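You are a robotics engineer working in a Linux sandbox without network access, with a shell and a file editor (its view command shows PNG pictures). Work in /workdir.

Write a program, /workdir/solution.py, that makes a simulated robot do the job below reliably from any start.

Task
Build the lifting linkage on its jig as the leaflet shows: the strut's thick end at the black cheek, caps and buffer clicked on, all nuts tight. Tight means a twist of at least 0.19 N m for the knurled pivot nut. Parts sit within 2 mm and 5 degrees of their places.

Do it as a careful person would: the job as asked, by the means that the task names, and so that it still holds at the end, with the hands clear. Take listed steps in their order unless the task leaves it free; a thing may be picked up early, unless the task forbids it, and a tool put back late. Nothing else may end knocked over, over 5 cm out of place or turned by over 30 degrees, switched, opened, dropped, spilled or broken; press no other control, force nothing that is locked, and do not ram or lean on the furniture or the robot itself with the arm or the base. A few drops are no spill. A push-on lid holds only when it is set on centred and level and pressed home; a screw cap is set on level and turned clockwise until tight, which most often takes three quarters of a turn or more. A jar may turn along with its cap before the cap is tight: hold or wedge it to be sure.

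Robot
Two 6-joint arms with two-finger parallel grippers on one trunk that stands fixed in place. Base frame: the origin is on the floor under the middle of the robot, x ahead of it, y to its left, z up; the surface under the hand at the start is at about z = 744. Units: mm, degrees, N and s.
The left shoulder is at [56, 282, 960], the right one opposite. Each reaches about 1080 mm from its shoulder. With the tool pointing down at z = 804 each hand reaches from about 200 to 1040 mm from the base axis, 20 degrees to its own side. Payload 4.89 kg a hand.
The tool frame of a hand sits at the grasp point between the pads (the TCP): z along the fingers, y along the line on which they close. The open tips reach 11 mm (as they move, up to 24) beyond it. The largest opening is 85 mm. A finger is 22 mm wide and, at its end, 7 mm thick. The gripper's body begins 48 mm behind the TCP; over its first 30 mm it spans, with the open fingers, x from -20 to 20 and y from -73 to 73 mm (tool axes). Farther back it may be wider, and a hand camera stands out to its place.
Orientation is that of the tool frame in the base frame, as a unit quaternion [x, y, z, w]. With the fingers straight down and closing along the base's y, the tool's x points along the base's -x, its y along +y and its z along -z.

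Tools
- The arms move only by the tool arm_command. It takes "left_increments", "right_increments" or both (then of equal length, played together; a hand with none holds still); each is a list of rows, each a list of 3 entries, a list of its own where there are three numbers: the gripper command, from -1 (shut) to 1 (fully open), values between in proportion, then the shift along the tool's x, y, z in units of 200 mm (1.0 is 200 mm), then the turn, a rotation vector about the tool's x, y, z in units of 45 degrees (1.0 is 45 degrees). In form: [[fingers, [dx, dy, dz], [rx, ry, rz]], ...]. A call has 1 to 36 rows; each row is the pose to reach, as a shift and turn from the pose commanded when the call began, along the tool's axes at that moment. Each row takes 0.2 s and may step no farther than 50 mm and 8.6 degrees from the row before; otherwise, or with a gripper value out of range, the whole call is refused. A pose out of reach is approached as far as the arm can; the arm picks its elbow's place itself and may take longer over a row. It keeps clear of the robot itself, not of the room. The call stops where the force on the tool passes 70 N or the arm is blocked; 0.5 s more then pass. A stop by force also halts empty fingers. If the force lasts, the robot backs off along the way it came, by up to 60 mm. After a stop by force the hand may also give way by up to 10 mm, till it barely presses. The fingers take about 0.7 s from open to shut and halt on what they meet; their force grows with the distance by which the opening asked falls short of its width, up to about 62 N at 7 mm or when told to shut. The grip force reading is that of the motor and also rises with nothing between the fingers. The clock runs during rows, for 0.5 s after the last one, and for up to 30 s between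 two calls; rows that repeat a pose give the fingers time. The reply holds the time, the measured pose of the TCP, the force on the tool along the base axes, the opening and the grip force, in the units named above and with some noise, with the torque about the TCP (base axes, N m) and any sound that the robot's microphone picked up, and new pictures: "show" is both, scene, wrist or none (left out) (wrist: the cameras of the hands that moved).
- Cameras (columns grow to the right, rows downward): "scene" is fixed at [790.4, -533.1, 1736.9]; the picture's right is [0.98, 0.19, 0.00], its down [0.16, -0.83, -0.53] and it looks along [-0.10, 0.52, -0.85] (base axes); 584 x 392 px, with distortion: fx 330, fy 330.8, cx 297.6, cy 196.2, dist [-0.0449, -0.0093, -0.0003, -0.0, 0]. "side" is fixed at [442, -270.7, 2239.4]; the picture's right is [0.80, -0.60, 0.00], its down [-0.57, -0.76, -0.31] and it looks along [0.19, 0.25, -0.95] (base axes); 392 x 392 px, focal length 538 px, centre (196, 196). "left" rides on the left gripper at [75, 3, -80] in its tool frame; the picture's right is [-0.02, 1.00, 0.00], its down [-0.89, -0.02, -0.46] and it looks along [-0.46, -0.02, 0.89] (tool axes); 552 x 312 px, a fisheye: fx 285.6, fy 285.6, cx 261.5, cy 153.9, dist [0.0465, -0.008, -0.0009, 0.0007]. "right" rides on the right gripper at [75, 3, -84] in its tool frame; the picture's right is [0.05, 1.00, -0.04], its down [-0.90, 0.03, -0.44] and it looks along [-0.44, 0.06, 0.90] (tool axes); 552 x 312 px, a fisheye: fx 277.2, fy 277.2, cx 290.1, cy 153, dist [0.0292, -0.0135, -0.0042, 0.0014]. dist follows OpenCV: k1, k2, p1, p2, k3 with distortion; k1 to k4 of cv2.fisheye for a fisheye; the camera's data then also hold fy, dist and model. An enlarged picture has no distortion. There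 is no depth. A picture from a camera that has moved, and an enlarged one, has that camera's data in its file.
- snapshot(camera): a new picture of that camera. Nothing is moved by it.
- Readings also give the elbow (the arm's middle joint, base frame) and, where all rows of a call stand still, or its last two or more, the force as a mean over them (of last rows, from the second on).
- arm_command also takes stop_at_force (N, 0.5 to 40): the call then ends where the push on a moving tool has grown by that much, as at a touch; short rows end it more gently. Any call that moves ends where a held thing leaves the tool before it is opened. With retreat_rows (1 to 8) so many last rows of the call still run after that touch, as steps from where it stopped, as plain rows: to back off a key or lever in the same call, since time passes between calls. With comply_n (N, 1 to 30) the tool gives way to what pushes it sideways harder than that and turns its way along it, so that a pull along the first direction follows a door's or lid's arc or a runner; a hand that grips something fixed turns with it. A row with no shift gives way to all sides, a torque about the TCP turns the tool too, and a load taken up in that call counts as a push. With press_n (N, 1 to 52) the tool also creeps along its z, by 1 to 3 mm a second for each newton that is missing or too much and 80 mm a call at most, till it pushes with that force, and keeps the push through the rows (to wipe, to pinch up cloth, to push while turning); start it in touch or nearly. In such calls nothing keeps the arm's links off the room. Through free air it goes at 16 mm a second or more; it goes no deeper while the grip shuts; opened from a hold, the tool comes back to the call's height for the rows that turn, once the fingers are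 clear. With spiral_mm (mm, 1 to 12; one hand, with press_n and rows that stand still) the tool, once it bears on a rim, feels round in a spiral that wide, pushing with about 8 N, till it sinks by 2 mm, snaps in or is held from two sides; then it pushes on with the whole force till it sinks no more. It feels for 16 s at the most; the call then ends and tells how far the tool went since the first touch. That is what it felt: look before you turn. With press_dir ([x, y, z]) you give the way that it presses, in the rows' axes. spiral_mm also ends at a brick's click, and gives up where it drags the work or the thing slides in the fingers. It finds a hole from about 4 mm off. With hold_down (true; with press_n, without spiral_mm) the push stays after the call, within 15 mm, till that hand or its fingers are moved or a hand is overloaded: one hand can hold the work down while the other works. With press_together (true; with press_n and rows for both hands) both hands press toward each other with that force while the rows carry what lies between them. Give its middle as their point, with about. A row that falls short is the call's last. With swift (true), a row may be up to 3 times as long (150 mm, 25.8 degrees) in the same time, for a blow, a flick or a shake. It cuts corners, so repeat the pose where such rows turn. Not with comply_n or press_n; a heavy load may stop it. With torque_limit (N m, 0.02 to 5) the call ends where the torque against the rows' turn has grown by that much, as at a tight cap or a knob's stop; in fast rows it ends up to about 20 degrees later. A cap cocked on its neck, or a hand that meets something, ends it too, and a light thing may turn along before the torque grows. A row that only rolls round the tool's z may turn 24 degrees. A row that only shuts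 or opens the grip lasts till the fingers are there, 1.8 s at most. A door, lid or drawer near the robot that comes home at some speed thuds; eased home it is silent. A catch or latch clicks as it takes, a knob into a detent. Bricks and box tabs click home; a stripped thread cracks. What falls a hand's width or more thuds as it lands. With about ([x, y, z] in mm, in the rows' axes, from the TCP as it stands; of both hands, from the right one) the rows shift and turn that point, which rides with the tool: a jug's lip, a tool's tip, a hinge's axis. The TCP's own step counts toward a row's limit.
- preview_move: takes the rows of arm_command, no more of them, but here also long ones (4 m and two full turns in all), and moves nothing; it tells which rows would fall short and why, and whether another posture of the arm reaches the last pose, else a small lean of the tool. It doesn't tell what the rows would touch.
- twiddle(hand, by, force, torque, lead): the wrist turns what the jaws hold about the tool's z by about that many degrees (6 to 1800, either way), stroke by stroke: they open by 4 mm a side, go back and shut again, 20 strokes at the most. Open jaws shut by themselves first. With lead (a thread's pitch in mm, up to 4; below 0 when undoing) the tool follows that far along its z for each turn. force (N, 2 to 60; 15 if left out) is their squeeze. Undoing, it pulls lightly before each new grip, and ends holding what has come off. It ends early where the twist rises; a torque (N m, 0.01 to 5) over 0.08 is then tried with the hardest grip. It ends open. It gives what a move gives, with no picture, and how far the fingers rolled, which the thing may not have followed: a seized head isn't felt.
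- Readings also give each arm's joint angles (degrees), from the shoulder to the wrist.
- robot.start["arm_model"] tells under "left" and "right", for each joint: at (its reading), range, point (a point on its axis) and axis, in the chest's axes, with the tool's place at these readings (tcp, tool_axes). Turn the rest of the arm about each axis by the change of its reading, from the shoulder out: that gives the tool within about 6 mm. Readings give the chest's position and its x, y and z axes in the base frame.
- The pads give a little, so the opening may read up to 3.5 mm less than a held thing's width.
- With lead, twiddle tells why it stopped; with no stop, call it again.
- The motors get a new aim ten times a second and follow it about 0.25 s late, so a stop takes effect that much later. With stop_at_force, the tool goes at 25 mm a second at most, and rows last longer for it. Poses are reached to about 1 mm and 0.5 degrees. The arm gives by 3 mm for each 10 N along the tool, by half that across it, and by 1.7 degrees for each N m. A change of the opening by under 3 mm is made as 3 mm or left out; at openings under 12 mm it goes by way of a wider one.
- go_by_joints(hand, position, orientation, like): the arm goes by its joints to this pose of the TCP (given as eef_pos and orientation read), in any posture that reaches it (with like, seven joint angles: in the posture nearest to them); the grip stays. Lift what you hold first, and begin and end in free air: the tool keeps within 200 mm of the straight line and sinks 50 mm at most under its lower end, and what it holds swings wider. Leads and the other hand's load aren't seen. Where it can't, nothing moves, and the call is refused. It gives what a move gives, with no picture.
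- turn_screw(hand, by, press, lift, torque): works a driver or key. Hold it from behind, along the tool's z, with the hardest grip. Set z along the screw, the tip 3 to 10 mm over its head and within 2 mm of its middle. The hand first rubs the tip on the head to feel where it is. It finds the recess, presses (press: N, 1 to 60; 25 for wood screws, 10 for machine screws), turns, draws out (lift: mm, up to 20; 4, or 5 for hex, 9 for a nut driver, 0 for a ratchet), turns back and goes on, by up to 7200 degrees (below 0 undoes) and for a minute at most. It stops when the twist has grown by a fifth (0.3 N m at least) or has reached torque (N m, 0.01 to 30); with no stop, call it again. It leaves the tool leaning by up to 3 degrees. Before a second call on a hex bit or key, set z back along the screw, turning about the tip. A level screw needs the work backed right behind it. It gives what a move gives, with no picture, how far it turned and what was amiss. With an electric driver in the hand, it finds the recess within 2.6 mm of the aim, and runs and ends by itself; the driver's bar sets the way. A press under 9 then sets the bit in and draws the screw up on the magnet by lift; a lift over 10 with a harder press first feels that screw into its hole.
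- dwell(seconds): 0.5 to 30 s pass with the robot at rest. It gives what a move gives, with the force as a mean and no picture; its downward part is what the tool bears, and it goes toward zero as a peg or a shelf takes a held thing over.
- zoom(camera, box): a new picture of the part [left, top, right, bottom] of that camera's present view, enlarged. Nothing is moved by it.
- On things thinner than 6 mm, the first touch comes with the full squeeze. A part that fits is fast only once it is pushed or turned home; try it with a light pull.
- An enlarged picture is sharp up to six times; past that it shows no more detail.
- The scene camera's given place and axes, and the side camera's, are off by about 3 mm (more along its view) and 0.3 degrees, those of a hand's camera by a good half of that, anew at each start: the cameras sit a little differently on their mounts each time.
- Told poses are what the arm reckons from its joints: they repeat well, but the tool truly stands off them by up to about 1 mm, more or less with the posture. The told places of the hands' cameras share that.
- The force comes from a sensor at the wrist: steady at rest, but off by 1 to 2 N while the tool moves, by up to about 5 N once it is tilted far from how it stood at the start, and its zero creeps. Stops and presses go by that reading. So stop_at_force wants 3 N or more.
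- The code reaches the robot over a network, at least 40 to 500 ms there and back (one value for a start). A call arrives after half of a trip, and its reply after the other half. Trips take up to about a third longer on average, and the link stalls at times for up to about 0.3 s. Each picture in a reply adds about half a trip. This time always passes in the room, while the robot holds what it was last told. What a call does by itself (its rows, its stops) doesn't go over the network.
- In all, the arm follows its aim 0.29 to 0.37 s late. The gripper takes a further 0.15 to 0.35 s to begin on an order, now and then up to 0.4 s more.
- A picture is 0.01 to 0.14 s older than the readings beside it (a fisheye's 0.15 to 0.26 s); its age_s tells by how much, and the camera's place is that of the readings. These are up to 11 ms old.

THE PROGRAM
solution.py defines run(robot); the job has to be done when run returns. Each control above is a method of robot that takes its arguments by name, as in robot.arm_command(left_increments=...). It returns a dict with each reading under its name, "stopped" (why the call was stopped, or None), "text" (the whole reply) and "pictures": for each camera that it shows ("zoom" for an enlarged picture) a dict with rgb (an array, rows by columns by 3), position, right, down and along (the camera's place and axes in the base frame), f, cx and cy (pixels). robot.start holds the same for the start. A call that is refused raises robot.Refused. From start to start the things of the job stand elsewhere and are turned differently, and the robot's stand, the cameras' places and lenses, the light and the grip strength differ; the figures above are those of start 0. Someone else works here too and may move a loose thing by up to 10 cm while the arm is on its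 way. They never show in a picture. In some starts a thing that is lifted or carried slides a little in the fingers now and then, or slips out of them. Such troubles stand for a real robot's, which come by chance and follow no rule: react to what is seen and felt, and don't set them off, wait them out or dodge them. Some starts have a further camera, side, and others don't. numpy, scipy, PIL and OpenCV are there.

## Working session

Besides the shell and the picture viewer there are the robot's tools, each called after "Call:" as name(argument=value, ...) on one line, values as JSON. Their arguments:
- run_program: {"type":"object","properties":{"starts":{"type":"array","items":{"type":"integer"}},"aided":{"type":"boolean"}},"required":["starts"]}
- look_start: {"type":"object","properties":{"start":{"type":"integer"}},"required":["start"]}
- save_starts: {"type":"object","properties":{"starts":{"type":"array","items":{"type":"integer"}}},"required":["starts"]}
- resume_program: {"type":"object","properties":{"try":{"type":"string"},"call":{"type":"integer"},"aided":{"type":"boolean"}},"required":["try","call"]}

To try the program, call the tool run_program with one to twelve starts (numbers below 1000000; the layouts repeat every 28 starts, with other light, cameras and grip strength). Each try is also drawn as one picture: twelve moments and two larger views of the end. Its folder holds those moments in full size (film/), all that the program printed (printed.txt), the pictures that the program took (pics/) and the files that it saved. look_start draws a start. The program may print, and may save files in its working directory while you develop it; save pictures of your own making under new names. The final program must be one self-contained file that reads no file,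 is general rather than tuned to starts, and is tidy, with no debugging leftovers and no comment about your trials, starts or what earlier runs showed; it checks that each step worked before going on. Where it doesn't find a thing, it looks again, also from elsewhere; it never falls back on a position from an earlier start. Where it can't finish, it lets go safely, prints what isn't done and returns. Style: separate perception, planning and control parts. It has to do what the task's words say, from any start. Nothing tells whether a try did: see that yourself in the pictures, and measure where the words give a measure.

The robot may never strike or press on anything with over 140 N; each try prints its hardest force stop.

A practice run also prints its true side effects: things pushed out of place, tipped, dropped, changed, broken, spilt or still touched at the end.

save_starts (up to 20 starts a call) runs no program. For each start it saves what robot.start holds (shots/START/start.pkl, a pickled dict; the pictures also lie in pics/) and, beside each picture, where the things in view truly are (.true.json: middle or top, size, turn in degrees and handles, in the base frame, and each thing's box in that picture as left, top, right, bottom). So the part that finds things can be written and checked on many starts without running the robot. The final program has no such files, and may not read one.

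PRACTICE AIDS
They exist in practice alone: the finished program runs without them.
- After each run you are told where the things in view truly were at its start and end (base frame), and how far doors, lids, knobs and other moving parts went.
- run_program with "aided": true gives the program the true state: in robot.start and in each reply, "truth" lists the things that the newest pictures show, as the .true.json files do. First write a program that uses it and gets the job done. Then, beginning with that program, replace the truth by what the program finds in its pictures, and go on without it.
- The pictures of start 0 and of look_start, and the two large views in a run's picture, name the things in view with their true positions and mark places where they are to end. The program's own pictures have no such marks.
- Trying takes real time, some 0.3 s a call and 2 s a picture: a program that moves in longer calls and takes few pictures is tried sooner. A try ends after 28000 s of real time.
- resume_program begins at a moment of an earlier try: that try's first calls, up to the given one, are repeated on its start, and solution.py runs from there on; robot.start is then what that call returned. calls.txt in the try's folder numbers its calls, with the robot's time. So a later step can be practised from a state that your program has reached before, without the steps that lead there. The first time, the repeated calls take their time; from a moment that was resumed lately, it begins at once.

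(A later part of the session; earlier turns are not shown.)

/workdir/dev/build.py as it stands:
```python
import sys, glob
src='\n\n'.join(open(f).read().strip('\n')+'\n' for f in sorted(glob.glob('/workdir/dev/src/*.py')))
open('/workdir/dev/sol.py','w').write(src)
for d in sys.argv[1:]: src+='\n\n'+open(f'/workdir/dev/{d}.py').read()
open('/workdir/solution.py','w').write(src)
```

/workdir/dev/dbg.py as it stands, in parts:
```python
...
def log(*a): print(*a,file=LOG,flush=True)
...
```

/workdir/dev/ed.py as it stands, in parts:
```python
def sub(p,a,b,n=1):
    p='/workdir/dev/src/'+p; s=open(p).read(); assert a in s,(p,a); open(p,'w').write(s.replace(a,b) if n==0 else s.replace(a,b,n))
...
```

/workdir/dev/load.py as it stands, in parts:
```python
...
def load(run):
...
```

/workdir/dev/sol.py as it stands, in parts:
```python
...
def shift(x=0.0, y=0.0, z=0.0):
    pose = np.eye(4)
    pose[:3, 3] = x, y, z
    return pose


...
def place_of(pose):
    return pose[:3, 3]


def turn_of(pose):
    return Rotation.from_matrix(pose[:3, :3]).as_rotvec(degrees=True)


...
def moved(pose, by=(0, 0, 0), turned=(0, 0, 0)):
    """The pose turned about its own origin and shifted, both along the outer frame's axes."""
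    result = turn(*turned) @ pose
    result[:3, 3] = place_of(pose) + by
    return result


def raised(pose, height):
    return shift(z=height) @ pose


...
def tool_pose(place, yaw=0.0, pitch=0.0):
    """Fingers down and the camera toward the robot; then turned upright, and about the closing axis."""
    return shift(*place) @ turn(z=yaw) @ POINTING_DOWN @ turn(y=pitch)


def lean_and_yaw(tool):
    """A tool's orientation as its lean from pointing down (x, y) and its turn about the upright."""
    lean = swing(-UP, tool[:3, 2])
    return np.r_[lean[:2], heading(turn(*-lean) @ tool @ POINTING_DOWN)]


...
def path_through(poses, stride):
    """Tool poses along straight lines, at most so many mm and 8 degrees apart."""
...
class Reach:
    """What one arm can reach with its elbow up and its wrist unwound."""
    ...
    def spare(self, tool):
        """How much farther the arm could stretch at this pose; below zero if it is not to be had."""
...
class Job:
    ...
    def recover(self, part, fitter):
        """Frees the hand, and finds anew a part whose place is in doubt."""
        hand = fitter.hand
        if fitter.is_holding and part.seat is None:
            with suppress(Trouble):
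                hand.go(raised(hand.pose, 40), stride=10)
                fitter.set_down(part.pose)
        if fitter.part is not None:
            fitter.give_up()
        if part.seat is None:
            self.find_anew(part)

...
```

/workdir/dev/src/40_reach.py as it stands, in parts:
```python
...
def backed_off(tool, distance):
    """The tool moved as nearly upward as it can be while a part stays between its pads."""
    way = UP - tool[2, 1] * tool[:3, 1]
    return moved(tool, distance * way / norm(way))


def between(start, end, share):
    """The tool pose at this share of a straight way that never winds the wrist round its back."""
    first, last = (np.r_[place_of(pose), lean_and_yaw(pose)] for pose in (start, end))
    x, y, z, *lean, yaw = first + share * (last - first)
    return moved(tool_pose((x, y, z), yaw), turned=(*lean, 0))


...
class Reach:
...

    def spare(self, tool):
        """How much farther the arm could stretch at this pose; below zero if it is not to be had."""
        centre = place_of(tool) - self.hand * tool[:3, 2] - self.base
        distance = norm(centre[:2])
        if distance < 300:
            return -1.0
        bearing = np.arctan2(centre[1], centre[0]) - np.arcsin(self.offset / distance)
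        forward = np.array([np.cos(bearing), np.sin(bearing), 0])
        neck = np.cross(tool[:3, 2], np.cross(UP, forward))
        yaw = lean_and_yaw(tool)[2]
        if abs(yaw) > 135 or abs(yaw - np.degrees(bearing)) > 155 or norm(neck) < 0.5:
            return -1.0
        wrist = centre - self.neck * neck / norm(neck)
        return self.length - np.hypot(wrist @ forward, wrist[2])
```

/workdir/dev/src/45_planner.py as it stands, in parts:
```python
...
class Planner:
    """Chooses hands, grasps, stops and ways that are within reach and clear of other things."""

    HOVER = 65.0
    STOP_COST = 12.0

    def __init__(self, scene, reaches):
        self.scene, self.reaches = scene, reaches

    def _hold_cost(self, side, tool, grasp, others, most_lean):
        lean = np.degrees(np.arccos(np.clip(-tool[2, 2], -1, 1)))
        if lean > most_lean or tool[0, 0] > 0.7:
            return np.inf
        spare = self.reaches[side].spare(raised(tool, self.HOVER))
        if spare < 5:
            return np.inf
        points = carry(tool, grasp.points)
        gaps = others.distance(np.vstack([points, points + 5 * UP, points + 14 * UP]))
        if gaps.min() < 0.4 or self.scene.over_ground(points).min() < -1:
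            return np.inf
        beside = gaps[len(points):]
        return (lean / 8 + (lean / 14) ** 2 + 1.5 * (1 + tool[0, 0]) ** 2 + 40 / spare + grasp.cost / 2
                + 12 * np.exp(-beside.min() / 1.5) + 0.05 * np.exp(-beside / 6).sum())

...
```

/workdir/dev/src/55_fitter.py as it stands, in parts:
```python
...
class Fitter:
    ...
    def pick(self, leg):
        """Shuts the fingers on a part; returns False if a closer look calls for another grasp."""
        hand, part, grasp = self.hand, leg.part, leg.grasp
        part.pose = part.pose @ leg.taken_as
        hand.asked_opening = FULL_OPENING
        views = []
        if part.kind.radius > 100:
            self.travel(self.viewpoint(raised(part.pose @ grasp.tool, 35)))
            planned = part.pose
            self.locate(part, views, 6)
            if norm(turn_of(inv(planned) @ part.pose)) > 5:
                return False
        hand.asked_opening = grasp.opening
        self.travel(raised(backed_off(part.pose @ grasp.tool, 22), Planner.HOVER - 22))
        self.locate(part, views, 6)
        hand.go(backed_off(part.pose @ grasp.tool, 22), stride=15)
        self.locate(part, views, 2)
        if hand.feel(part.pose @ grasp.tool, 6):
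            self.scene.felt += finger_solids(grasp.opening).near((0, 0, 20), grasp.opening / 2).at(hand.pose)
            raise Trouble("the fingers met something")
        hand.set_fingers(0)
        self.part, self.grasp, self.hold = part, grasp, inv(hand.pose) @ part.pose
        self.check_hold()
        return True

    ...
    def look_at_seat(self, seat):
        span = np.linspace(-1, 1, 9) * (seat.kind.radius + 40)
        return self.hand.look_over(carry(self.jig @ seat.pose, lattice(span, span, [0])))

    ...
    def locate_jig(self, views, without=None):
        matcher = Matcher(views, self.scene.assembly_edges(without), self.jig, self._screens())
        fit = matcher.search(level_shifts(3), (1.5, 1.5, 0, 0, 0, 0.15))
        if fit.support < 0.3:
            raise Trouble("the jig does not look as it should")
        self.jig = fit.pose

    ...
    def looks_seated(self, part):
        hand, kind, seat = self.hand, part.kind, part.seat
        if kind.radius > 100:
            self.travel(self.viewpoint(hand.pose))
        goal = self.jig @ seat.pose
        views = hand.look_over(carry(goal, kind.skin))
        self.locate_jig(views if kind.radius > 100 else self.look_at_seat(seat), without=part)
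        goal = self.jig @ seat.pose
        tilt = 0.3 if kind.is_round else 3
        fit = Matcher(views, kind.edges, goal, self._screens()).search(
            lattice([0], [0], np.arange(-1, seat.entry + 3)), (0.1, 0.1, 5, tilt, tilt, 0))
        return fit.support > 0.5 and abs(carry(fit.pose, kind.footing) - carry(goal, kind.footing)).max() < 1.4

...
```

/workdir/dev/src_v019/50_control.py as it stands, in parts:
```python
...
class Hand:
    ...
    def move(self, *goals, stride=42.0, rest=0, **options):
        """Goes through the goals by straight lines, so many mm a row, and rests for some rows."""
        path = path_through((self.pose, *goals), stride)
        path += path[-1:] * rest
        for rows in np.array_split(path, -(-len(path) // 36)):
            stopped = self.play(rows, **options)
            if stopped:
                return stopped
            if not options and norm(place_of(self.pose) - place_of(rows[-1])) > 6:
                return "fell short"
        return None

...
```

Call:
run_program(starts=[1,4,5,6,11,13,18])

```text
start 1: the program ran to its end; ended at 1158 s after 630 calls; force stops 0; side effects: none; picture: runs/023_start1/film.png
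truly, at the start (base frame, mm): pinned column cheek middle [714.0, 351.0, 763.0], turned -91.0 degrees; outer column cheek middle [856.0, -232.0, 750.0], turned 149.0 degrees; flanged bush middle [515.0, 6.0, 747.0], turned 33.0 degrees; flanged bush middle [613.0, 14.0, 747.0], turned 164.0 degrees; pinned head cheek middle [824.0, -162.0, 763.0], turned -66.0 degrees; outer head cheek middle [649.0, 448.0, 750.0], turned 82.0 degrees; flanged bush middle [491.0, -134.0, 747.0], turned 153.0 degrees; flanged bush middle [722.0, -341.0, 747.0], turned -104.0 degrees; gas strut middle [584.0, -171.0, 755.0], turned -74.0 degrees; linkage bar middle [430.0, 262.0, 746.0], turned -80.0 degrees; linkage bar middle [530.0, 223.0, 746.0], turned -87.0 degrees; eye cap middle [619.0, -123.0, 739.0], turned -89.0 degrees; knurled pivot nut middle [435.0, 486.0, 741.0], turned -74.0 degrees; knurled pivot nut middle [499.0, 507.0, 741.0], turned -75.0 degrees; eye cap middle [694.0, -252.0, 739.0], turned 117.0 degrees; knurled pivot nut middle [560.0, -391.0, 741.0], turned 135.0 degrees
truly, at the end (base frame, mm): pinned column cheek middle [678.0, 237.0, 773.0], turned -81.0 degrees; outer column cheek middle [678.0, 236.0, 782.0], turned 99.0 degrees; flanged bush middle [720.0, 243.0, 765.0], turned 27.0 degrees; flanged bush middle [682.0, -46.0, 765.0], turned 144.0 degrees; pinned head cheek middle [724.0, -40.0, 773.0], turned -81.0 degrees; outer head cheek middle [724.0, -39.0, 782.0], turned 99.0 degrees; flanged bush middle [637.0, 230.0, 765.0], turned 148.0 degrees; flanged bush middle [765.0, -33.0, 765.0], turned -109.0 degrees; gas strut middle [700.0, 98.0, 764.0], turned -76.0 degrees; linkage bar middle [660.0, 92.0, 767.0], turned -81.0 degrees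; linkage bar middle [743.0, 105.0, 767.0], turned -81.0 degrees; eye cap middle [671.0, 218.0, 773.0], turned -170.0 degrees; knurled pivot nut middle [636.0, 230.0, 792.0], turned -73.0 degrees; knurled pivot nut middle [719.0, 244.0, 792.0], turned -75.0 degrees; eye cap middle [730.0, -20.0, 773.0], turned 81.0 degrees; knurled pivot nut middle [682.0, -46.0, 792.0], turned 137.0 degrees

start 4: the program ran to its end; ended at 1372 s after 659 calls; force stops 0; side effects: none; picture: runs/023_start4/film.png
truly, at the start (base frame, mm): pinned column cheek middle [922.0, 187.0, 770.0], turned -108.0 degrees; outer column cheek middle [661.0, -438.0, 758.0], turned -19.0 degrees; flanged bush middle [572.0, -70.0, 755.0], turned -84.0 degrees; flanged bush middle [543.0, -226.0, 755.0], turned 97.0 degrees; pinned head cheek middle [642.0, -299.0, 770.0], turned 74.0 degrees; outer head cheek middle [860.0, 331.0, 758.0], turned 137.0 degrees; flanged bush middle [553.0, -109.0, 755.0], turned -104.0 degrees; flanged bush middle [448.0, -419.0, 755.0], turned 60.0 degrees; gas strut middle [474.0, -195.0, 762.0], turned -106.0 degrees; linkage bar middle [570.0, 196.0, 753.0], turned -114.0 degrees; linkage bar middle [643.0, 137.0, 753.0], turned -98.0 degrees; eye cap middle [605.0, -127.0, 747.0], turned 164.0 degrees; knurled pivot nut middle [739.0, 326.0, 748.0], turned 169.0 degrees; knurled pivot nut middle [657.0, 461.0, 748.0], turned -4.0 degrees; eye cap middle [489.0, -385.0, 747.0], turned -166.0 degrees; knurled pivot nut middle [532.0, -304.0, 748.0], turned 66.0 degrees
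truly, at the end (base frame, mm): pinned column cheek middle [760.0, 78.0, 780.0], turned -102.0 degrees; outer column cheek middle [760.0, 78.0, 789.0], turned -102.0 degrees; flanged bush middle [801.0, 70.0, 773.0], turned -126.0 degrees; flanged bush middle [744.0, -205.0, 773.0], turned 70.0 degrees; pinned head cheek middle [704.0, -196.0, 780.0], turned -102.0 degrees; outer head cheek middle [704.0, -196.0, 789.0], turned 78.0 degrees; flanged bush middle [719.0, 87.0, 773.0], turned -130.0 degrees; flanged bush middle [663.0, -187.0, 773.0], turned 48.0 degrees; gas strut middle [732.0, -59.0, 771.0], turned -97.0 degrees; linkage bar middle [773.0, -67.0, 774.0], turned -102.0 degrees; linkage bar middle [691.0, -50.0, 774.0], turned -102.0 degrees; eye cap middle [747.0, 63.0, 780.0], turned 92.0 degrees; knurled pivot nut middle [801.0, 70.0, 799.0], turned 160.0 degrees; knurled pivot nut middle [719.0, 87.0, 799.0], turned -14.0 degrees; eye cap middle [717.0, -180.0, 780.0], turned -178.0 degrees; knurled pivot nut middle [745.0, -205.0, 799.0], turned 58.0 degrees

start 5: the program ran to its end; ended at 263 s after 145 calls; force stops 0; side effects: none; picture: runs/023_start5/film.png
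truly, at the start (base frame, mm): pinned column cheek middle [793.0, 235.0, 771.0], turned 105.0 degrees; outer column cheek middle [793.0, 383.0, 759.0], turned -31.0 degrees; flanged bush middle [610.0, -35.0, 755.0], turned -100.0 degrees; flanged bush middle [624.0, -104.0, 755.0], turned -74.0 degrees; pinned head cheek middle [816.0, -289.0, 771.0], turned -76.0 degrees; outer head cheek middle [673.0, -422.0, 759.0], turned -51.0 degrees; flanged bush middle [691.0, -259.0, 755.0], turned -102.0 degrees; flanged bush middle [559.0, -441.0, 755.0], turned -95.0 degrees; gas strut middle [516.0, -264.0, 752.0], turned -84.0 degrees; linkage bar middle [555.0, 118.0, 754.0], turned -105.0 degrees; linkage bar middle [644.0, 183.0, 754.0], turned -110.0 degrees; eye cap middle [604.0, -236.0, 747.0], turned -163.0 degrees; knurled pivot nut middle [640.0, -322.0, 749.0], turned -115.0 degrees; knurled pivot nut middle [618.0, 335.0, 749.0], turned -26.0 degrees; eye cap middle [537.0, 310.0, 747.0], turned 88.0 degrees; knurled pivot nut middle [575.0, -550.0, 749.0], turned -85.0 degrees
truly, at the end (base frame, mm): pinned column cheek middle [775.0, 101.0, 781.0], turned -93.0 degrees; outer column cheek middle [793.0, 383.0, 759.0], turned -31.0 degrees; flanged bush middle [610.0, -35.0, 755.0], turned -100.0 degrees; flanged bush middle [624.0, -104.0, 755.0], turned -74.0 degrees; pinned head cheek middle [759.0, -178.0, 781.0], turned -93.0 degrees; outer head cheek middle [673.0, -422.0, 759.0], turned -51.0 degrees; flanged bush middle [691.0, -259.0, 755.0], turned -102.0 degrees; flanged bush middle [559.0, -441.0, 755.0], turned -95.0 degrees; gas strut middle [768.0, -38.0, 772.0], turned -89.0 degrees; linkage bar middle [555.0, 118.0, 754.0],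 turned -105.0 degrees; linkage bar middle [644.0, 183.0, 754.0], turned -110.0 degrees; eye cap middle [604.0, -236.0, 747.0], turned -163.0 degrees; knurled pivot nut middle [640.0, -322.0, 749.0], turned -115.0 degrees; knurled pivot nut middle [618.0, 335.0, 749.0], turned -26.0 degrees; eye cap middle [537.0, 310.0, 747.0], turned 88.0 degrees; knurled pivot nut middle [575.0, -550.0, 749.0], turned -85.0 degrees
Stopped: the right arm was stopped (fell short). Not done: gas strut on the studs, eye cap on the column stud, eye cap on the head stud, buffer on its peg, flanged bush on the rear column pin, flanged bush on the front column pin, flanged bush on the rear head pin, flanged bush on the front head pin, linkage bar on the rear bushes, linkage bar on the front bushes, outer column cheek on its pins, outer head cheek on its pins, knurled pivot nut on the rear column pin, knurled pivot nut on the front column pin, knurled pivot nut on the rear head pin, knurled pivot nut on the front head pin.

start 6: the program ran to its end; ended at 1251 s after 647 calls; force stops 0; side effects: none; picture: runs/023_start6/film.png
truly, at the start (base frame, mm): pinned column cheek middle [890.0, 132.0, 775.0], turned 87.0 degrees; outer column cheek middle [935.0, 239.0, 762.0], turned 16.0 degrees; flanged bush middle [631.0, -420.0, 760.0], turned -55.0 degrees; flanged bush middle [720.0, -365.0, 760.0], turned -142.0 degrees; pinned head cheek middle [803.0, -431.0, 775.0], turned 58.0 degrees; outer head cheek middle [746.0, -543.0, 762.0], turned -22.0 degrees; flanged bush middle [594.0, -121.0, 760.0], turned -61.0 degrees; flanged bush middle [695.0, -108.0, 760.0], turned 99.0 degrees; gas strut middle [583.0, -306.0, 767.0], turned -117.0 degrees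; linkage bar middle [675.0, 54.0, 758.0], turned -107.0 degrees; linkage bar middle [743.0, 92.0, 758.0], turned -108.0 degrees; eye cap middle [795.0, 395.0, 752.0], turned 95.0 degrees; knurled pivot nut middle [670.0, -293.0, 753.0], turned -88.0 degrees; knurled pivot nut middle [747.0, 314.0, 753.0], turned -86.0 degrees; eye cap middle [630.0, -354.0, 752.0], turned -79.0 degrees; knurled pivot nut middle [544.0, -484.0, 753.0], turned -147.0 degrees
truly, at the end (base frame, mm): pinned column cheek middle [877.0, 8.0, 785.0], turned -104.0 degrees; outer column cheek middle [877.0, 8.0, 794.0], turned 76.0 degrees; flanged bush middle [768.0, -253.0, 778.0], turned -39.0 degrees; flanged bush middle [850.0, -273.0, 778.0], turned 173.0 degrees; pinned head cheek middle [808.0, -263.0, 785.0], turned -104.0 degrees; outer head cheek middle [809.0, -263.0, 794.0], turned -104.0 degrees; flanged bush middle [836.0, 19.0, 778.0], turned -105.0 degrees; flanged bush middle [917.0, -2.0, 778.0], turned 115.0 degrees; gas strut middle [843.0, -127.0, 776.0], turned -99.0 degrees; linkage bar middle [803.0, -117.0, 779.0], turned -104.0 degrees; linkage bar middle [884.0, -137.0, 779.0], turned -104.0 degrees; eye cap middle [823.0, -248.0, 785.0], turned 66.0 degrees; knurled pivot nut middle [836.0, 19.0, 804.0], turned -93.0 degrees; knurled pivot nut middle [917.0, -2.0, 804.0], turned -121.0 degrees; eye cap middle [862.0, -7.0, 785.0], turned -2.0 degrees; knurled pivot nut middle [768.0, -253.0, 804.0], turned -154.0 degrees

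start 11: the program ran to its end; ended at 1291 s after 649 calls; force stops 0; side effects: none; picture: runs/023_start11/film.png
truly, at the start (base frame, mm): pinned column cheek middle [699.0, 359.0, 772.0], turned -65.0 degrees; outer column cheek middle [713.0, 477.0, 759.0], turned -68.0 degrees; flanged bush middle [842.0, -290.0, 756.0], turned 46.0 degrees; flanged bush middle [984.0, -70.0, 756.0], turned 64.0 degrees; pinned head cheek middle [834.0, -182.0, 772.0], turned -80.0 degrees; outer head cheek middle [936.0, -262.0, 759.0], turned 75.0 degrees; flanged bush middle [562.0, 43.0, 756.0], turned -66.0 degrees; flanged bush middle [682.0, -312.0, 756.0], turned -177.0 degrees; gas strut middle [603.0, -131.0, 763.0], turned -74.0 degrees; linkage bar middle [548.0, 292.0, 754.0], turned 99.0 degrees; linkage bar middle [666.0, 105.0, 754.0], turned -67.0 degrees; eye cap middle [840.0, -342.0, 748.0], turned 45.0 degrees; knurled pivot nut middle [617.0, 602.0, 749.0], turned 14.0 degrees; knurled pivot nut middle [689.0, -87.0, 749.0], turned -174.0 degrees; eye cap middle [747.0, -133.0, 748.0], turned 13.0 degrees; knurled pivot nut middle [756.0, -302.0, 749.0], turned -112.0 degrees
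truly, at the end (base frame, mm): pinned column cheek middle [769.0, 237.0, 782.0], turned -78.0 degrees; outer column cheek middle [769.0, 237.0, 791.0], turned -78.0 degrees; flanged bush middle [870.0, -28.0, 774.0], turned 28.0 degrees; flanged bush middle [788.0, -45.0, 774.0], turned 65.0 degrees; pinned head cheek middle [829.0, -36.0, 782.0], turned -78.0 degrees; outer head cheek middle [829.0, -36.0, 791.0], turned 102.0 degrees; flanged bush middle [810.0, 246.0, 774.0], turned -69.0 degrees; flanged bush middle [728.0, 228.0, 774.0], turned -150.0 degrees; gas strut middle [799.0, 100.0, 772.0], turned -73.0 degrees; linkage bar middle [759.0, 91.0, 775.0], turned 102.0 degrees; linkage bar middle [841.0, 109.0, 775.0], turned -78.0 degrees; eye cap middle [835.0, -17.0, 781.0], turned -4.0 degrees; knurled pivot nut middle [788.0, -45.0, 801.0], turned -1.0 degrees; knurled pivot nut middle [728.0, 228.0, 801.0], turned 167.0 degrees; eye cap middle [763.0, 217.0, 781.0], turned -79.0 degrees; knurled pivot nut middle [871.0, -27.0, 801.0], turned -113.0 degrees

start 13: the program ran to its end; ended at 1184 s after 634 calls; force stops 0; side effects: none; picture: runs/023_start13/film.png
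truly, at the start (base frame, mm): pinned column cheek middle [830.0, 66.0, 766.0], turned 57.0 degrees; outer column cheek middle [888.0, 184.0, 754.0], turned 70.0 degrees; flanged bush middle [635.0, -202.0, 750.0], turned 83.0 degrees; flanged bush middle [638.0, -155.0, 750.0], turned 6.0 degrees; pinned head cheek middle [681.0, -486.0, 766.0], turned 83.0 degrees; outer head cheek middle [712.0, -600.0, 754.0], turned -139.0 degrees; flanged bush middle [557.0, -226.0, 750.0], turned -11.0 degrees; flanged bush middle [561.0, -535.0, 750.0], turned 38.0 degrees; gas strut middle [473.0, -251.0, 747.0], turned 75.0 degrees; linkage bar middle [592.0, 40.0, 749.0], turned -91.0 degrees; linkage bar middle [661.0, 31.0, 749.0], turned -96.0 degrees; eye cap middle [652.0, -664.0, 742.0], turned 126.0 degrees; knurled pivot nut middle [651.0, 270.0, 744.0], turned 171.0 degrees; knurled pivot nut middle [779.0, 259.0, 744.0], turned -111.0 degrees; eye cap middle [501.0, -483.0, 742.0], turned 29.0 degrees; knurled pivot nut middle [457.0, -616.0, 744.0], turned -111.0 degrees
truly, at the end (base frame, mm): pinned column cheek middle [778.0, -69.0, 776.0], turned -103.0 degrees; outer column cheek middle [778.0, -69.0, 785.0], turned 78.0 degrees; flanged bush middle [737.0, -60.0, 768.0], turned 71.0 degrees; flanged bush middle [819.0, -78.0, 768.0], turned -51.0 degrees; pinned head cheek middle [718.0, -342.0, 776.0], turned -102.0 degrees; outer head cheek middle [718.0, -342.0, 785.0], turned -103.0 degrees; flanged bush middle [759.0, -351.0, 768.0], turned -39.0 degrees; flanged bush middle [677.0, -333.0, 768.0], turned 40.0 degrees; gas strut middle [748.0, -205.0, 767.0], turned -98.0 degrees; linkage bar middle [708.0, -196.0, 770.0], turned -102.0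 degrees; linkage bar middle [790.0, -214.0, 770.0], turned -102.0 degrees; knurled pivot nut middle [677.0, -333.0, 795.0], turned 139.0 degrees; knurled pivot nut middle [737.0, -60.0, 795.0], turned -116.0 degrees; eye cap middle [765.0, -84.0, 776.0], turned -88.0 degrees; knurled pivot nut middle [759.0, -351.0, 795.0], turned -115.0 degrees; knurled pivot nut middle [819.0, -78.0, 795.0], turned -166.0 degrees

start 18: the program ran to its end; ended at 1450 s after 641 calls; force stops 0; side effects: none; picture: runs/023_start18/film.png
truly, at the start (base frame, mm): pinned column cheek middle [794.0, -501.0, 772.0], turned -18.0 degrees; outer column cheek middle [865.0, 141.0, 760.0], turned -116.0 degrees; flanged bush middle [588.0, -169.0, 757.0], turned -119.0 degrees; flanged bush middle [596.0, -117.0, 757.0], turned 131.0 degrees; pinned head cheek middle [899.0, 42.0, 772.0], turned -65.0 degrees; outer head cheek middle [776.0, -598.0, 760.0], turned -83.0 degrees; flanged bush middle [691.0, -473.0, 757.0], turned 123.0 degrees; flanged bush middle [620.0, -554.0, 757.0], turned 2.0 degrees; gas strut middle [624.0, -357.0, 764.0], turned -103.0 degrees; linkage bar middle [653.0, -23.0, 755.0], turned -94.0 degrees; linkage bar middle [726.0, -221.0, 755.0], turned 88.0 degrees; eye cap middle [704.0, -632.0, 749.0], turned 145.0 degrees; knurled pivot nut middle [697.0, 310.0, 750.0], turned -120.0 degrees; knurled pivot nut middle [683.0, -535.0, 750.0], turned -176.0 degrees; eye cap middle [709.0, 184.0, 749.0], turned -169.0 degrees; knurled pivot nut middle [714.0, -416.0, 750.0], turned 49.0 degrees
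truly, at the end (base frame, mm): pinned column cheek middle [874.0, -88.0, 782.0], turned -100.0 degrees; outer column cheek middle [874.0, -88.0, 792.0], turned -100.0 degrees; flanged bush middle [833.0, -81.0, 775.0], turned -144.0 degrees; flanged bush middle [916.0, -95.0, 775.0], turned 137.0 degrees; pinned head cheek middle [827.0, -364.0, 782.0], turned -100.0 degrees; outer head cheek middle [827.0, -364.0, 792.0], turned -100.0 degrees; flanged bush middle [869.0, -371.0, 775.0], turned 82.0 degrees; flanged bush middle [786.0, -357.0, 775.0], turned 7.0 degrees; gas strut middle [851.0, -226.0, 773.0], turned -95.0 degrees; linkage bar middle [810.0, -219.0, 776.0], turned -100.0 degrees; linkage bar middle [893.0, -233.0, 776.0], turned 80.0 degrees; eye cap middle [840.0, -348.0, 782.0], turned 104.0 degrees; knurled pivot nut middle [785.0, -357.0, 802.0], turned -167.0 degrees; knurled pivot nut middle [833.0, -81.0, 802.0], turned -176.0 degrees; eye cap middle [861.0, -104.0, 782.0], turned 106.0 degrees; knurled pivot nut middle [916.0, -95.0, 802.0], turned 50.0 degrees
```

```bash
cd /workdir && python3 tools/sum.py 023 | cut -c1-700; for d in runs/023_*; do echo -n "$d: "; awk '/^SEAT 14/{f=1} f' $d/log.txt | grep -E "^SEAT|probe" | sed -E 's/^SEAT.*/|/; s/ *probe //' | paste -sd' '; done; awk '/^SEAT 2 /{f=1} f' runs/023_start5/log.txt | sed -E "s/, 'press_dir[^}]*//; s/ M \[[^]]*\]//" | cut -c1-330
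```

```text
023_start1 8:slid F111 0.77>0.52 [ 0.52 -0.79 -0.51] [-0.15 -0.42 -0. ]; 10:pushed [ 1.81 -0.22]; 10:pushed [-0.29 -0.42]; END real 2364 cpu 69 mem 503
023_start4 2:pushed [ 0.41 -0.11]; 5:moved; 5:IF69 0.82 n351 t0 z-0.4; 10:pushed [ 2.81 -0.01]; 10:pushed [-0.19 -0.31]; 11:pushed [ 1.91 -0.21]; 11:pushed [-0.09 -0.51]; 12:slid F164 0.73>0.18 [ 0.06 -0.02 3.57] [ 0.11 0.26 -0.23]; END real 2882 cpu 76 mem 514
023_start5 2:stop(gas,36); 2:cost16; 2:T'the right arm was stopped (fell short)',); END real 306 cpu 53 mem 514
023_start6 0:cost22; 4:stop(eye,16); 5:cost24; 6:cost14; 8:slid F121 0.80>0.72 [ 0.23 0.31 -0.88] [ 0.14 -2.26 -0. ]; 10:pushed [-0.62 -0.53]; 11:pushed [-0.53 -0.53]; 13:slid F184 0.91>0.83 [-0.4 0.01 0.46] [-0.16 -0.19 -0.02]; 13:slid F186 0.88>0.79 [-0.22 0.01 0.5 ] [-0.1 -0.33 -0.01]; END real 2783 cpu 70 mem 497
023_start11 -1:IF0 0.32 n376 t28 z58.5 False; -1:IF1 0.82 n563 t0 z-0.3; 9:cost19; 10:pushed [-0.42 -0.42]; 11:pushed [-0.52 -0.33]; 12:SLIP; 12:IF164 0.83 n558 t0 z10.7; 12:slid F174 0.78>0.25 [-0.04 0.04 3.03] [0.01 0.15 0.11]; END real 2777 cpu 85 mem 504
023_start13 0:cost13; 0:pushed [-0.55 -0.35]; 6:slid F85 0.83>0.72 [-0.78 -0.22 1.63] [-0.09 -2.18 0. ]; 10:moved; 10:IF138 0.82 n1086 t0 z-0.5; 11:slid F159 0.72>0.49 [-0.01 0.17 0. ] [ 0.05 -0.25 -0.18]; END real 2406 cpu 75 mem 512
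023_start18 2:slid F35 0.81>0.69 [ 1.7 -0.15 -1.79] [ 0.01 1.12 -0.01]; 2:pushed [-0.47 -0.57]; 10:pushed [-0.77 -0.67]; 11:slid F150 0.74>0.60 [-0. -0.02 0. ] [ 0.02 -0.32 -0.05]; 11:pushed [ 1.63 -0.47]; 11:pushed [-1.07 -0.57]; END real 3457 cpu 68 mem 504
runs/023_start1: | -0.01 0.04 0.50 | 0.01 0.04 0.49 | 0.03 0.46 | 0.02 0.47
runs/023_start11: | 0.24 0.31 | 0.02 0.02 0.63 | 0.07 0.82 | 0.00 0.73
runs/023_start13: | 0.01 0.02 0.33 | 0.02 0.30 0.37 | 0.17 0.22 0.25 0.29 0.37 | 0.02 0.28 0.32
runs/023_start18: | 0.32 | 0.29 0.34 | 0.39 | -0.00 0.13 0.28 0.43
runs/023_start4: | 0.69 | -0.00 0.73 | 0.60 | 0.03 0.05 0.66
runs/023_start5: 
runs/023_start6: | 0.38 | 0.01 0.49 | 0.00 0.01 0.56 | -0.02 0.04 0.33
SEAT 2 gas strut on the studs call 97 cpu 42 {'snapshot': 2, 'arm_command': 124, 'zoom': 37} t= 194.4
TROUBLE Trouble ('there is no way to its seat',)
 LEG right gas strut last cost 5.4 w 19 [ 516. -265.  753.] [  0.   1. -84.] -> [766.9 -39.1 771.3] [ -0.  -0. -89.]
  #98 arm r rows 15  t 198.9 r3 p [504.2, -145.7, 943.9] F [0.3, -0.2, -0.9] o 85.0 0.0 
   F26 locate sup 0.64 n 508 [-0.26  2.15  0.62] [  5.42 -50.66  -0.16]
   F27 locate sup 0.67 n 426 [0.02 0.01 0.01] [ 0. -0.  0.]
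 LEG right gas strut stop cost 35.8 w 19 [ 516. -263.  753.] [  2. -10. -84.] -> [805.7 -61.3 761.6] [-10.   1.  -3.]
  #101 arm r rows 6  t 210.0 r5 p [500.0, -143.7, 944.9] F [0.3, -0.2, 0.7] o 85.0 0.0 
   F28 locate sup 0.68 n 515 [-0.02  0.09 -0.15] [ 0.03 -0.15  0.05]
   F29 locate sup 0.68 n 516 [-0.    0.01 -0.02] [-0.  0. -0.]
  #104 arm r rows 8  t 213.5 r2 p [506.2, -234.4, 837.3] F [-0.3, 0.2, 0.3] o 25.2 0.2 
   F30 locate sup 0.58 n 879 [-0.11 -0.67 -1.41] [-0.45  0.89  0.02]
   F31 locate sup 0.74 n 224 [-0.21  0.01 -0.22] [ 0.  0. -0.]
  #107 arm r rows 5  t 215.7 r1 p [505.6, -234.3, 794.1] F [-0.4, -0.2, 0.5] o 25.2 0.1 
   F32 locate sup 0.60 n 1210 [ 0.03 -0.02  0.  ] [ 0.03 -0.19 -0.01]
   F33 locate sup 0.68 n 314 [ 0.06 -0.04 -0.01] [-0. -0.  0.]
  #110 arm r rows 6 {'stop_at_force': 6.0} t 218.1 r1 p [509.2, -234.6, 772.0] F [-0.3, 0.1, 0.5] o 25.2 0.1 
  #111 arm r rows 2  t 219.8 r1 p [509.2, -234.6, 772.1] F [-0.3, 0.2, 1.0] o 18.9 32.1 
   F34 check_hold sup 0.65 n 201 [ 0.05 -0.39  0.  ] [-0.05  0.32  0.06]
   F35 check_hold sup 0.66 n 201 [-0.   -0.44  0.38] [-0.09  1.06  0.11]
  #113 arm r rows 5  t 221.8 r2 p [508.9, -234.8, 797.2] F [-0.2, -0.2, -1.8] o 18.9 31.6 
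   F36 check_hold sup 0.71 n 203 [-0.03 -0.04  0.  ] [-0.08  0.05  0.03]
   F37 check_hold sup 0.72 n 203 [-0.09 -0.06  0.41] [-0.12  0.64  0.05]
  #115 arm r rows 19  t 226.6 r4 p [776.0, -55.3, 804.3] F [-0.3, -0.1, -2.0] o 18.9 31.9 
   F38 check_hold sup 0.81 n 203 [0.03 0.04 0.  ] [ 0.04  0.29 -0.01]
   F39 check_hold sup 0.82 n 203 [-0.02  0.01  0.41] [-0.    0.85  0.02]
  #117 arm r rows 6 {'stop_at_force': 5.0} t 228.9 r2 p [776.4, -56.0, 783.0] F [0.4, -0.2, -0.9] o 18.9 31.9 stopped in row 6 (right hand): the force on the tool changed by as much as was asked; the commanded pose now lies on the row's line, as far along as the tool got
  #118 arm r rows 2  t 230.3 r1 p [776.4, -56.1, 783.1] F [0.5, -0.4, 0.1] o 25.2 0.2 
  #119 arm r rows 5  t 232.1 r1 p [777.0, -49.8, 817.0] F [0.2, 0.0, -0.3] o 25.2 0.0 
 LEG right gas strut last cost 15.5 w 19 [806. -61. 762.] [10. -1. -3.] -> [766.9 -39.1 771.3] [ -1.  20. -89.]
  #120 arm r rows 8  t 234.6 r1 p [685.6, -57.9, 952.1] F [-0.1, 0.0, -0.6] o 84.7 0.2 
   F40 locate sup 0.72 n 515 [-0.53  0.44  1.57] [3.88 0.35 0.49]
   F41 locate sup 0.72 n 481 [0.   0.01 0.  ] [0. 0. 0.]
  #123 arm r rows 8  t 238.1 r2 p [774.6, -69.0, 847.6] F [-0.7, -0.3, -0.2] o 25.5 0.1 
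   F42 locate sup 0.69 n 885 [ 1.01  0.05 -1.51] [-0.01 -0.34 -0.02]
   F43 locate sup 0.74 n 216 [ 0.13  0.02 -0.15] [ 0.  0. -0.]
  #126 arm r rows 5  t 240.2 r1 p [776.0, -69.1, 802.7] F [-0.5, 0.1, -0.6] o 25.5 0.0 
   F44 locate sup 0.67 n 1199 [ 0.09 -0.05 -0.25] [-0.31 -0.05  0.  ]
   F45 locate sup 0.76 n 298 [-0.01 -0.28  0.24] [ 0. -0.  0.]
  #129 arm r rows 6 {'stop_at_force': 6.0} t 242.6 r1 p [776.4, -64.8, 781.5] F [-0.4, 0.3, 0.2] o 25.5 0.1 
  #130 arm r rows 2  t 244.2 r1 p [776.3, -64.7, 781.6] F [-0.6, -0.1, -0.6] o 18.9 31.6 
   F46 check_hold sup 0.73 n 190 [ 0.18 -0.54 -0.  ] [-0.06  0.82 -0.02]
   F47 check_hold sup 0.74 n 190 [ 0.18 -0.54 -0.02] [-0.03  1.07 -0.02]
  #132 arm r rows 5  t 246.2 r2 p [776.4, -64.6, 806.7] F [-0.5, 0.3, -2.6] o 18.9 32.0 
   F48 check_hold sup 0.78 n 201 [-0.01 -0.07  0.  ] [-0.08  0.27  0.05]
   F49 check_hold sup 0.79 n 201 [-0.02 -0.08  0.12] [-0.09  0.46  0.05]
  #134 arm r rows 18  t 250.8 r4 p [773.3, -8.8, 859.7] F [-0.6, -0.2, -2.9] o 18.9 31.9 
   F50 check_hold sup 0.80 n 200 [ 0.01 -0.02  0.  ] [-0.07  0.16 -0.  ]
   F51 check_hold sup 0.80 n 200 [-0.   -0.03  0.11] [-0.08  0.36  0.  ]
   F52 locate_jig sup 0.63 n 457 [ 0.5  -0.05  0.  ] [-0.    0.   -0.05]
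  #138 arm r rows 6  t 253.2 r2 p [773.0, -9.0, 808.5] F [-1.0, -0.1, -2.7] o 18.9 31.6 
  #139 arm r rows 3  t 254.6 r1 p [772.9, -9.0, 808.5] F [-1.0, -0.1, -2.4] o 18.9 31.8 
  #140 arm r rows 3  t 256.0 r1 p [773.8, -8.1, 807.9] F [-1.1, -0.1, -2.7] o 18.9 32.1 
   gap 17.47
  #141 arm r rows 5 {'stop_at_force': 8.0} t 258.2 r3 p [773.8, -8.5, 791.5] F [-2.6, -2.0, -0.7] o 18.9 32.0 stopped in row 5 (right hand): the force on the tool changed by as much as was asked; the commanded pose now lies on the row's line, as far along as the tool got
   gap 0.65
   gap 0.65
   gap 0.65
  #142 arm r rows 2  t 259.6 r1 p [773.8, -8.4, 791.5] F [-1.4, -0.4, -0.7] o 25.2 0.0 
  #143 arm r rows 5  t 261.5 r1 p [785.2, -8.5, 824.3] F [-1.2, 0.0, -1.6] o 25.2 0.1 
  #144 arm r rows 9  t 262.5 r1 p [784.0, -8.3, 833.2] F [-0.5, -0.4, -1.5] o 25.2 0.2 
TROUBLE Trouble ('the right arm was stopped (fell short)',)
  #145 arm r rows 19  t 263.4 r1 p [782.9, -9.5, 852.6] F [-1.0, -0.8, -1.4] o 25.2 0.1 
END real 306 cpu 53 mem 514
```

```bash
cd /workdir && cat > dev/drv.py <<'EOF'
def go(robot):
    log(robot.start['text'])
    log(robot.start.get('arm_model'))
    r=robot.start
    def pose(r):
        p=shift(*r['right_eef_pos']); p[:3,:3]=Rotation.from_quat(r['right_orientation']).as_matrix(); return p
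    def rows(r,goal):
        return [[-0.4,(place_of(s)/200).tolist(),(turn_of(s)/45).tolist()] for s in [inv(pose(r))@q for q in path_through([pose(r),goal],42)]]
    p=pose(r)
    goal=raised(p,135)@shift(90)
    log(robot._r.preview_move(right_increments=rows(r,goal))['text'])
    r=robot.arm_command(right_increments=rows(r,raised(p,9))+rows(r,raised(p,40))); log(r['text'])
    r=robot.arm_command(right_increments=rows(r,goal)); log(r['text'])
    r=robot.arm_command(right_increments=rows(r,tool_pose(place_of(pose(r)),-89))); log(r['text'])
EOF
python3 dev/build.py dbg drv
```

```text
(no output)
```

Call:
resume_program(try="023_start5", call=143)

```text
start 5: the program ran to its end; ended at 265 s after 4 calls; force stops 0; side effects: none; picture: runs/024_start5/film.png
truly, at the start (base frame, mm): pinned column cheek middle [793.0, 235.0, 771.0], turned 105.0 degrees; outer column cheek middle [793.0, 383.0, 759.0], turned -31.0 degrees; flanged bush middle [610.0, -35.0, 755.0], turned -100.0 degrees; flanged bush middle [624.0, -104.0, 755.0], turned -74.0 degrees; pinned head cheek middle [816.0, -289.0, 771.0], turned -76.0 degrees; outer head cheek middle [673.0, -422.0, 759.0], turned -51.0 degrees; flanged bush middle [691.0, -259.0, 755.0], turned -102.0 degrees; flanged bush middle [559.0, -441.0, 755.0], turned -95.0 degrees; gas strut middle [516.0, -264.0, 752.0], turned -84.0 degrees; linkage bar middle [555.0, 118.0, 754.0], turned -105.0 degrees; linkage bar middle [644.0, 183.0, 754.0], turned -110.0 degrees; eye cap middle [604.0, -236.0, 747.0], turned -163.0 degrees; knurled pivot nut middle [640.0, -322.0, 749.0], turned -115.0 degrees; knurled pivot nut middle [618.0, 335.0, 749.0], turned -26.0 degrees; eye cap middle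 [537.0, 310.0, 747.0], turned 88.0 degrees; knurled pivot nut middle [575.0, -550.0, 749.0], turned -85.0 degrees
truly, at the end (base frame, mm): pinned column cheek middle [775.0, 101.0, 781.0], turned -93.0 degrees; outer column cheek middle [793.0, 383.0, 759.0], turned -31.0 degrees; flanged bush middle [610.0, -35.0, 755.0], turned -100.0 degrees; flanged bush middle [624.0, -104.0, 755.0], turned -74.0 degrees; pinned head cheek middle [759.0, -178.0, 781.0], turned -93.0 degrees; outer head cheek middle [673.0, -422.0, 759.0], turned -51.0 degrees; flanged bush middle [691.0, -259.0, 755.0], turned -102.0 degrees; flanged bush middle [559.0, -441.0, 755.0], turned -95.0 degrees; gas strut middle [768.0, -38.0, 772.0], turned -89.0 degrees; linkage bar middle [555.0, 118.0, 754.0], turned -105.0 degrees; linkage bar middle [644.0, 183.0, 754.0], turned -110.0 degrees; eye cap middle [604.0, -236.0, 747.0], turned -163.0 degrees; knurled pivot nut middle [640.0, -322.0, 749.0], turned -115.0 degrees; knurled pivot nut middle [618.0, 335.0, 749.0], turned -26.0 degrees; eye cap middle [537.0, 310.0, 747.0], turned 88.0 degrees; knurled pivot nut middle [575.0, -550.0, 749.0], turned -85.0 degrees
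```

```bash
cd /workdir && grep -v "^left\|^chest\|^  #\|torque\|gripper_force\|opening" runs/024_start5/log.txt | cut -c1-900; python3 - <<'EOF'
import pickle,glob
s=pickle.load(open('shots/5/start.pkl','rb'))
for k,v in s['arm_model']['right'].items(): print(k,v)
EOF
```

```text
time: 261.5
right_eef_pos: [785.1, -8.5, 824.2]
right_orientation: [0.684, 0.707, -0.134, -0.116]
right_contact_force: [-1.2, 0.0, -1.6]
right_mean force: [-1.48, -0.39, -1.05]
right_joint angles: [18.9, 80.3, 0.0, 1.8, 62.3, 85.2, 106.2]
right_elbow: [454.0, -278.1, 1031.0]
right joints allow a turn about the tool's z of: [60.0, -280.0]
{'left': {'at': [20.49, 27.73, 0.0, 78.83, 106.57, 89.99, 20.5], 'range': [[-170.0, 170.0], [-95.0, 112.0], [0.0, 0.0], [2.0, 164.0], [-66.0, 273.0], [-170.0, 170.0], [-175.0, 175.0]], 'point': [[60.0, 420.0, 0.0], [11.7, 290.7, 0.0], [11.7, 290.7, 0.0], [242.8, 344.2, 376.2], [594.8, 212.7, 264.5], [550.3, 93.8, 264.5], [644.0, 58.7, 164.5]], 'axis': [[0.0, 0.0, -1.0], [0.35, 0.9368, 0.0], [0.0, 0.0, 0.0], [0.35, 0.9368, 0.0], [-0.35, -0.9368, 0.0], [0.9368, -0.35, 0.0002], [-0.0001, 0.0002, 1.0]], 'slides': [False, False, False, False, False, False, False], 'tcp': [644.0, 58.7, 22.4], 'tool_axes': [[-1.0, -0.0003, -0.0001], [-0.0003, 1.0, -0.0002], [0.0001, -0.0002, -1.0]]}, 'right': {'at': [-22.57, -4.26, 0.0, 107.65, 103.38, 89.99, -22.56], 'range': [[-170.0, 170.0], [-95.0, 112.0], [0.0, 0.0], [2.0, 164.0], [-66.0, 273.0], [-170.0, 170.0], [-175.0, 175.0]], 'point': [[60.0, -420.0, 
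right hand would fall short: row 1, 2, 3, 4 (row 1: joint 3 at its end (1 is at the shoulder); short by 39.0 mm and 0.0 degrees; no clear posture reaches the last pose from here; it does with the tool turned by [21.0, -21.0, -7.0] degrees about the base axes)
time: 262.7
right_eef_pos: [784.0, -8.3, 833.2]
right_orientation: [0.684, 0.707, -0.133, -0.115]
right_contact_force: [-0.7, -0.4, -2.0]
right_joint angles: [19.0, 79.9, 0.0, 1.4, 61.5, 85.2, 106.2]
right_elbow: [452.9, -278.0, 1035.0]
right hand out of reach, approached as far as the arm can: row 2 (row 2: joint 3 at its end (1 is at the shoulder); short by 31.0 mm and 0.0 degrees)
right joints allow a turn about the tool's z of: [60.0, -280.0]
time: 263.7
right_eef_pos: [782.0, -4.4, 840.5]
right_orientation: [0.685, 0.707, -0.13, -0.115]
right_contact_force: [-1.1, -0.7, -1.1]
right_joint angles: [19.2, 79.5, 0.0, 1.1, 61.2, 85.0, 106.5]
right_elbow: [451.9, -276.1, 1037.0]
right hand out of reach, approached as far as the arm can: row 1 (row 1: joint 3 at its end (1 is at the shoulder); short by 30.0 mm and 0.0 degrees)
right joints allow a turn about the tool's z of: [60.0, -280.0]
time: 265.1
right_eef_pos: [782.7, -4.3, 840.3]
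right_orientation: [0.701, 0.713, 0.0, -0.001]
right_contact_force: [-0.2, 0.5, 0.1]
right_joint angles: [20.6, 55.4, 0.0, 52.3, 107.6, 89.8, 109.6]
right_elbow: [385.0, -290.1, 1202.0]
right joints allow a turn about the tool's z of: [60.0, -280.0]
END real 2 cpu 1 mem 98
at [-22.57, -4.26, 0.0, 107.65, 103.38, 89.99, -22.56]
range [[-170.0, 170.0], [-95.0, 112.0], [0.0, 0.0], [2.0, 164.0], [-66.0, 273.0], [-170.0, 170.0], [-175.0, 175.0]]
point [[60.0, -420.0, 0.0], [113.0, -292.6, 0.0], [113.0, -292.6, 0.0], [33.5, -401.4, 423.8], [385.6, -547.8, 333.1], [434.4, -430.5, 333.1], [526.7, -468.9, 233.0]]
axis [[0.0, 0.0, 1.0], [0.3839, 0.9234, 0.0], [0.0, 0.0, 0.0], [0.3839, 0.9234, 0.0], [-0.3839, -0.9234, 0.0], [-0.9234, 0.3839, 0.0002], [-0.0001, 0.0002, -1.0]]
slides [False, False, False, False, False, False, False]
tcp [526.7, -468.9, 91.0]
tool_axes [[-1.0, 0.0003, 0.0001], [0.0003, 1.0, 0.0002], [-0.0001, 0.0002, -1.0]]
```

```bash
cd /workdir/dev && cat off.py | head -40; python3 - <<'EOF'
import pickle
from sol import *
s=pickle.load(open('../shots/5/start.pkl','rb'))
R=Reach(s,'right')
def P(p,q):
    a=shift(*p); a[:3,:3]=Rotation.from_quat(q).as_matrix(); return a
for p,q in (([785.1,-8.5,824.2],[0.684,0.707,-0.134,-0.116]),([782.0,-4.4,840.5],[0.685,0.707,-0.13,-0.115]),([782.7,-4.3,840.3],[0.701,0.713,0,-0.001]),([773.3,-8.8,859.7],[0.684,0.707,-0.134,-0.116]),([773.8,-8.5,791.5],[0.684,0.707,-0.134,-0.116])):
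    print(R.spare(P(p,q)), lean_and_yaw(P(p,q)))
print(R.length)
EOF
```

```text
from load import *
import sol, gzip
cv2.setNumThreads(1)
sol.log=print
class U(pickle.Unpickler):
    def persistent_load(s,i): return None if i[0]=='robot' else getattr(sol,i[1]) if i[0]=='cls' else [k for k in KINDS if k.name==i[1]][0]
def unp(run,name):
    r=U(gzip.open('/workdir/runs/%s/%s.pkl'%(run,name))).load(); sc=r[0] if isinstance(r,tuple) else r.scene
    if not hasattr(sc,'leeway') or sc.leeway.min()==0:
        top=np.zeros(sc.room.shape,np.uint8); cv2.fillConvexPoly(top,cv2.convexHull(np.int32(np.argwhere(sc.room>0)[::50,::-1])),1); sc.leeway=inland((top>0)&(sc.relief<50))-inland(top==0)-inland(sc.relief>50)
    return r
import re,os
class Views:
    """views by call number, rebuilt from log + pics + state00"""
    def __init__(s,run):
        s.d='/workdir/runs/'+run; s.job=unp(run,'state00'); arm={}
        for l in open(s.d+'/log.txt'):
            m=re.match(r'  #(\d+) \w+ (\w) .* o ([-\d.]+) ',l)
            if m: arm[int(m[1])]=('left' if m[2]=='l' else 'right',float(m[3]))
        s.info={}; k=0; last=None
        for n in range(1,max(arm)+4):
            if n in arm: last=arm[n]
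            else: k+=1; s.info[n]=(k,last)
    def __getitem__(s,n):
        k,(side,o)=s.info[n]; f=sorted(glob.glob(s.d+'/pics/*_zoom.json'),key=lambda f:int(f.split('/')[-1].split('_')[0]))[k-3][:-5]
        pic=json.load(open(f+'.json')); pic['rgb']=cv2.imread(f+'.png')[...,::-1].copy()
        v=View(pic,s.job.hands[side].camera,o); v.n=n; return v
    def of(s,F):
        for l in open(s.d+'/log.txt'):
            if l.startswith('   F%d identify'%F): return [s[n] for n in eval(l[l.index('['):])]
def show(ims,cols=3,scale=1,name='a'): mont([i[...,::-1].copy() for i in ims],'/workdir/view/%s.png'%name,cols,scale)

def survey_of(W,n):
    sc,kind,ns,corner,size,_=unp(W.d.split('/')[-1],'scene%03d'%n); return sc,kind,Survey([W[k] for k in ns],corner,size)
0.058010958724253214 [ -1.80354435  20.34675464 -88.10541646]
0.5035801554763566 [ -1.5373935   19.93929727 -88.18907728]
83.69570802057251 [ 8.03471359e-02  8.17225505e-02 -8.90275349e+01]
4.411676047502397 [ -1.80354435  20.34675464 -88.10541646]
14.492319828093855 [ -1.80354435  20.34675464 -88.10541646]
816.9602201340649
```

```bash
cd /workdir/dev && cat nonut.py && python3 - <<'EOF'
from ed import *
sub('40_reach.py','''    def spare(self, tool):''','''    def drawn_in(self, tool):
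        """This pose, brought as much nearer to the shoulder as it takes to reach it."""
        inward = (self.base - place_of(tool)) * (1, 1, 0)
        nearer = (moved(tool, distance * inward / norm(inward)) for distance in range(0, 150, 2))
        return next((pose for pose in nearer if self.spare(pose) > 1), tool)

    def spare(self, tool):''')
sub('50_control.py','''        path = path_through((self.pose, *goals), stride)
''','''        path = [self.reach.drawn_in(pose) for pose in path_through((self.pose, *goals), stride)]
''')
sub('45_planner.py','''spare(raised(tool, self.HOVER))''','''spare(hovering(tool))''')
sub('45_planner.py','''    HOVER = 65.0
''','')
sub('55_fitter.py','''raised(backed_off(part.pose @ grasp.tool, 22), Planner.HOVER - 22)''','''hovering(part.pose @ grasp.tool)''')
sub('40_reach.py','''def between(start, end, share):''','''def hovering(tool):
    """The pose from which the hand has its first close look at what it is to take."""
    return raised(backed_off(tool, 22), 43)


def between(start, end, share):''')
sub('55_fitter.py','''        self.locate_jig(views if kind.radius > 100 else self.look_at_seat(seat), without=part)
        goal = self.jig @ seat.pose
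''','''        with suppress(Trouble):
            self.locate_jig(views if kind.radius > 100 else self.look_at_seat(seat), without=part)
        goal = self.jig @ seat.pose
''')
EOF
grep -n HOVER src/*; cd .. && python3 dev/build.py dbg nonut && cd dev && time python3 t9.py 023_start5 | tail -25
```

```text
_lf=leaflet
def leaflet(): return _lf()[:15]
_b2=Job.build
def _b3(s,seat):
    if seat.kind is NUT:
        import gzip
        log('SEAT 14 end call',NCALL[0])
        with gzip.open('state14.pkl','wb',compresslevel=1) as z: _P(z).dump(s)
        for st in _lf()[14:]:
            log('  nutplan',[ (l.side[0],round(float(l.cost),1),bool(l.is_last)) if (l:=s.planner.next_leg(p,s.scene.jig@st.pose)) else None for p in s.scene.loose(NUT)])
        return
    return _b2(s,seat)
Job.build=_b3
023_start5 11s route 1.2s cheek 24:32/32/32 cheek 9:32/38/32 strut 18:43/81/63 cap 20:31/72/72 cap 11:58/76/58 buffer 21:31/76/68 bush 14:47/80/80 bush 15:31/80/80 bush 21:31/81/81 bush 12:57/81/81 bar 15:89/89/89 bar 13:32/89/89 cheek 17:31/81/81 cheek 16:31/81/81 nut 19:31/80/80 nut 26:31/80/80 nut 26:31/81/81 nut 29:31/81/81
real	0m11.722s
user	0m11.759s
sys	0m0.127s
```

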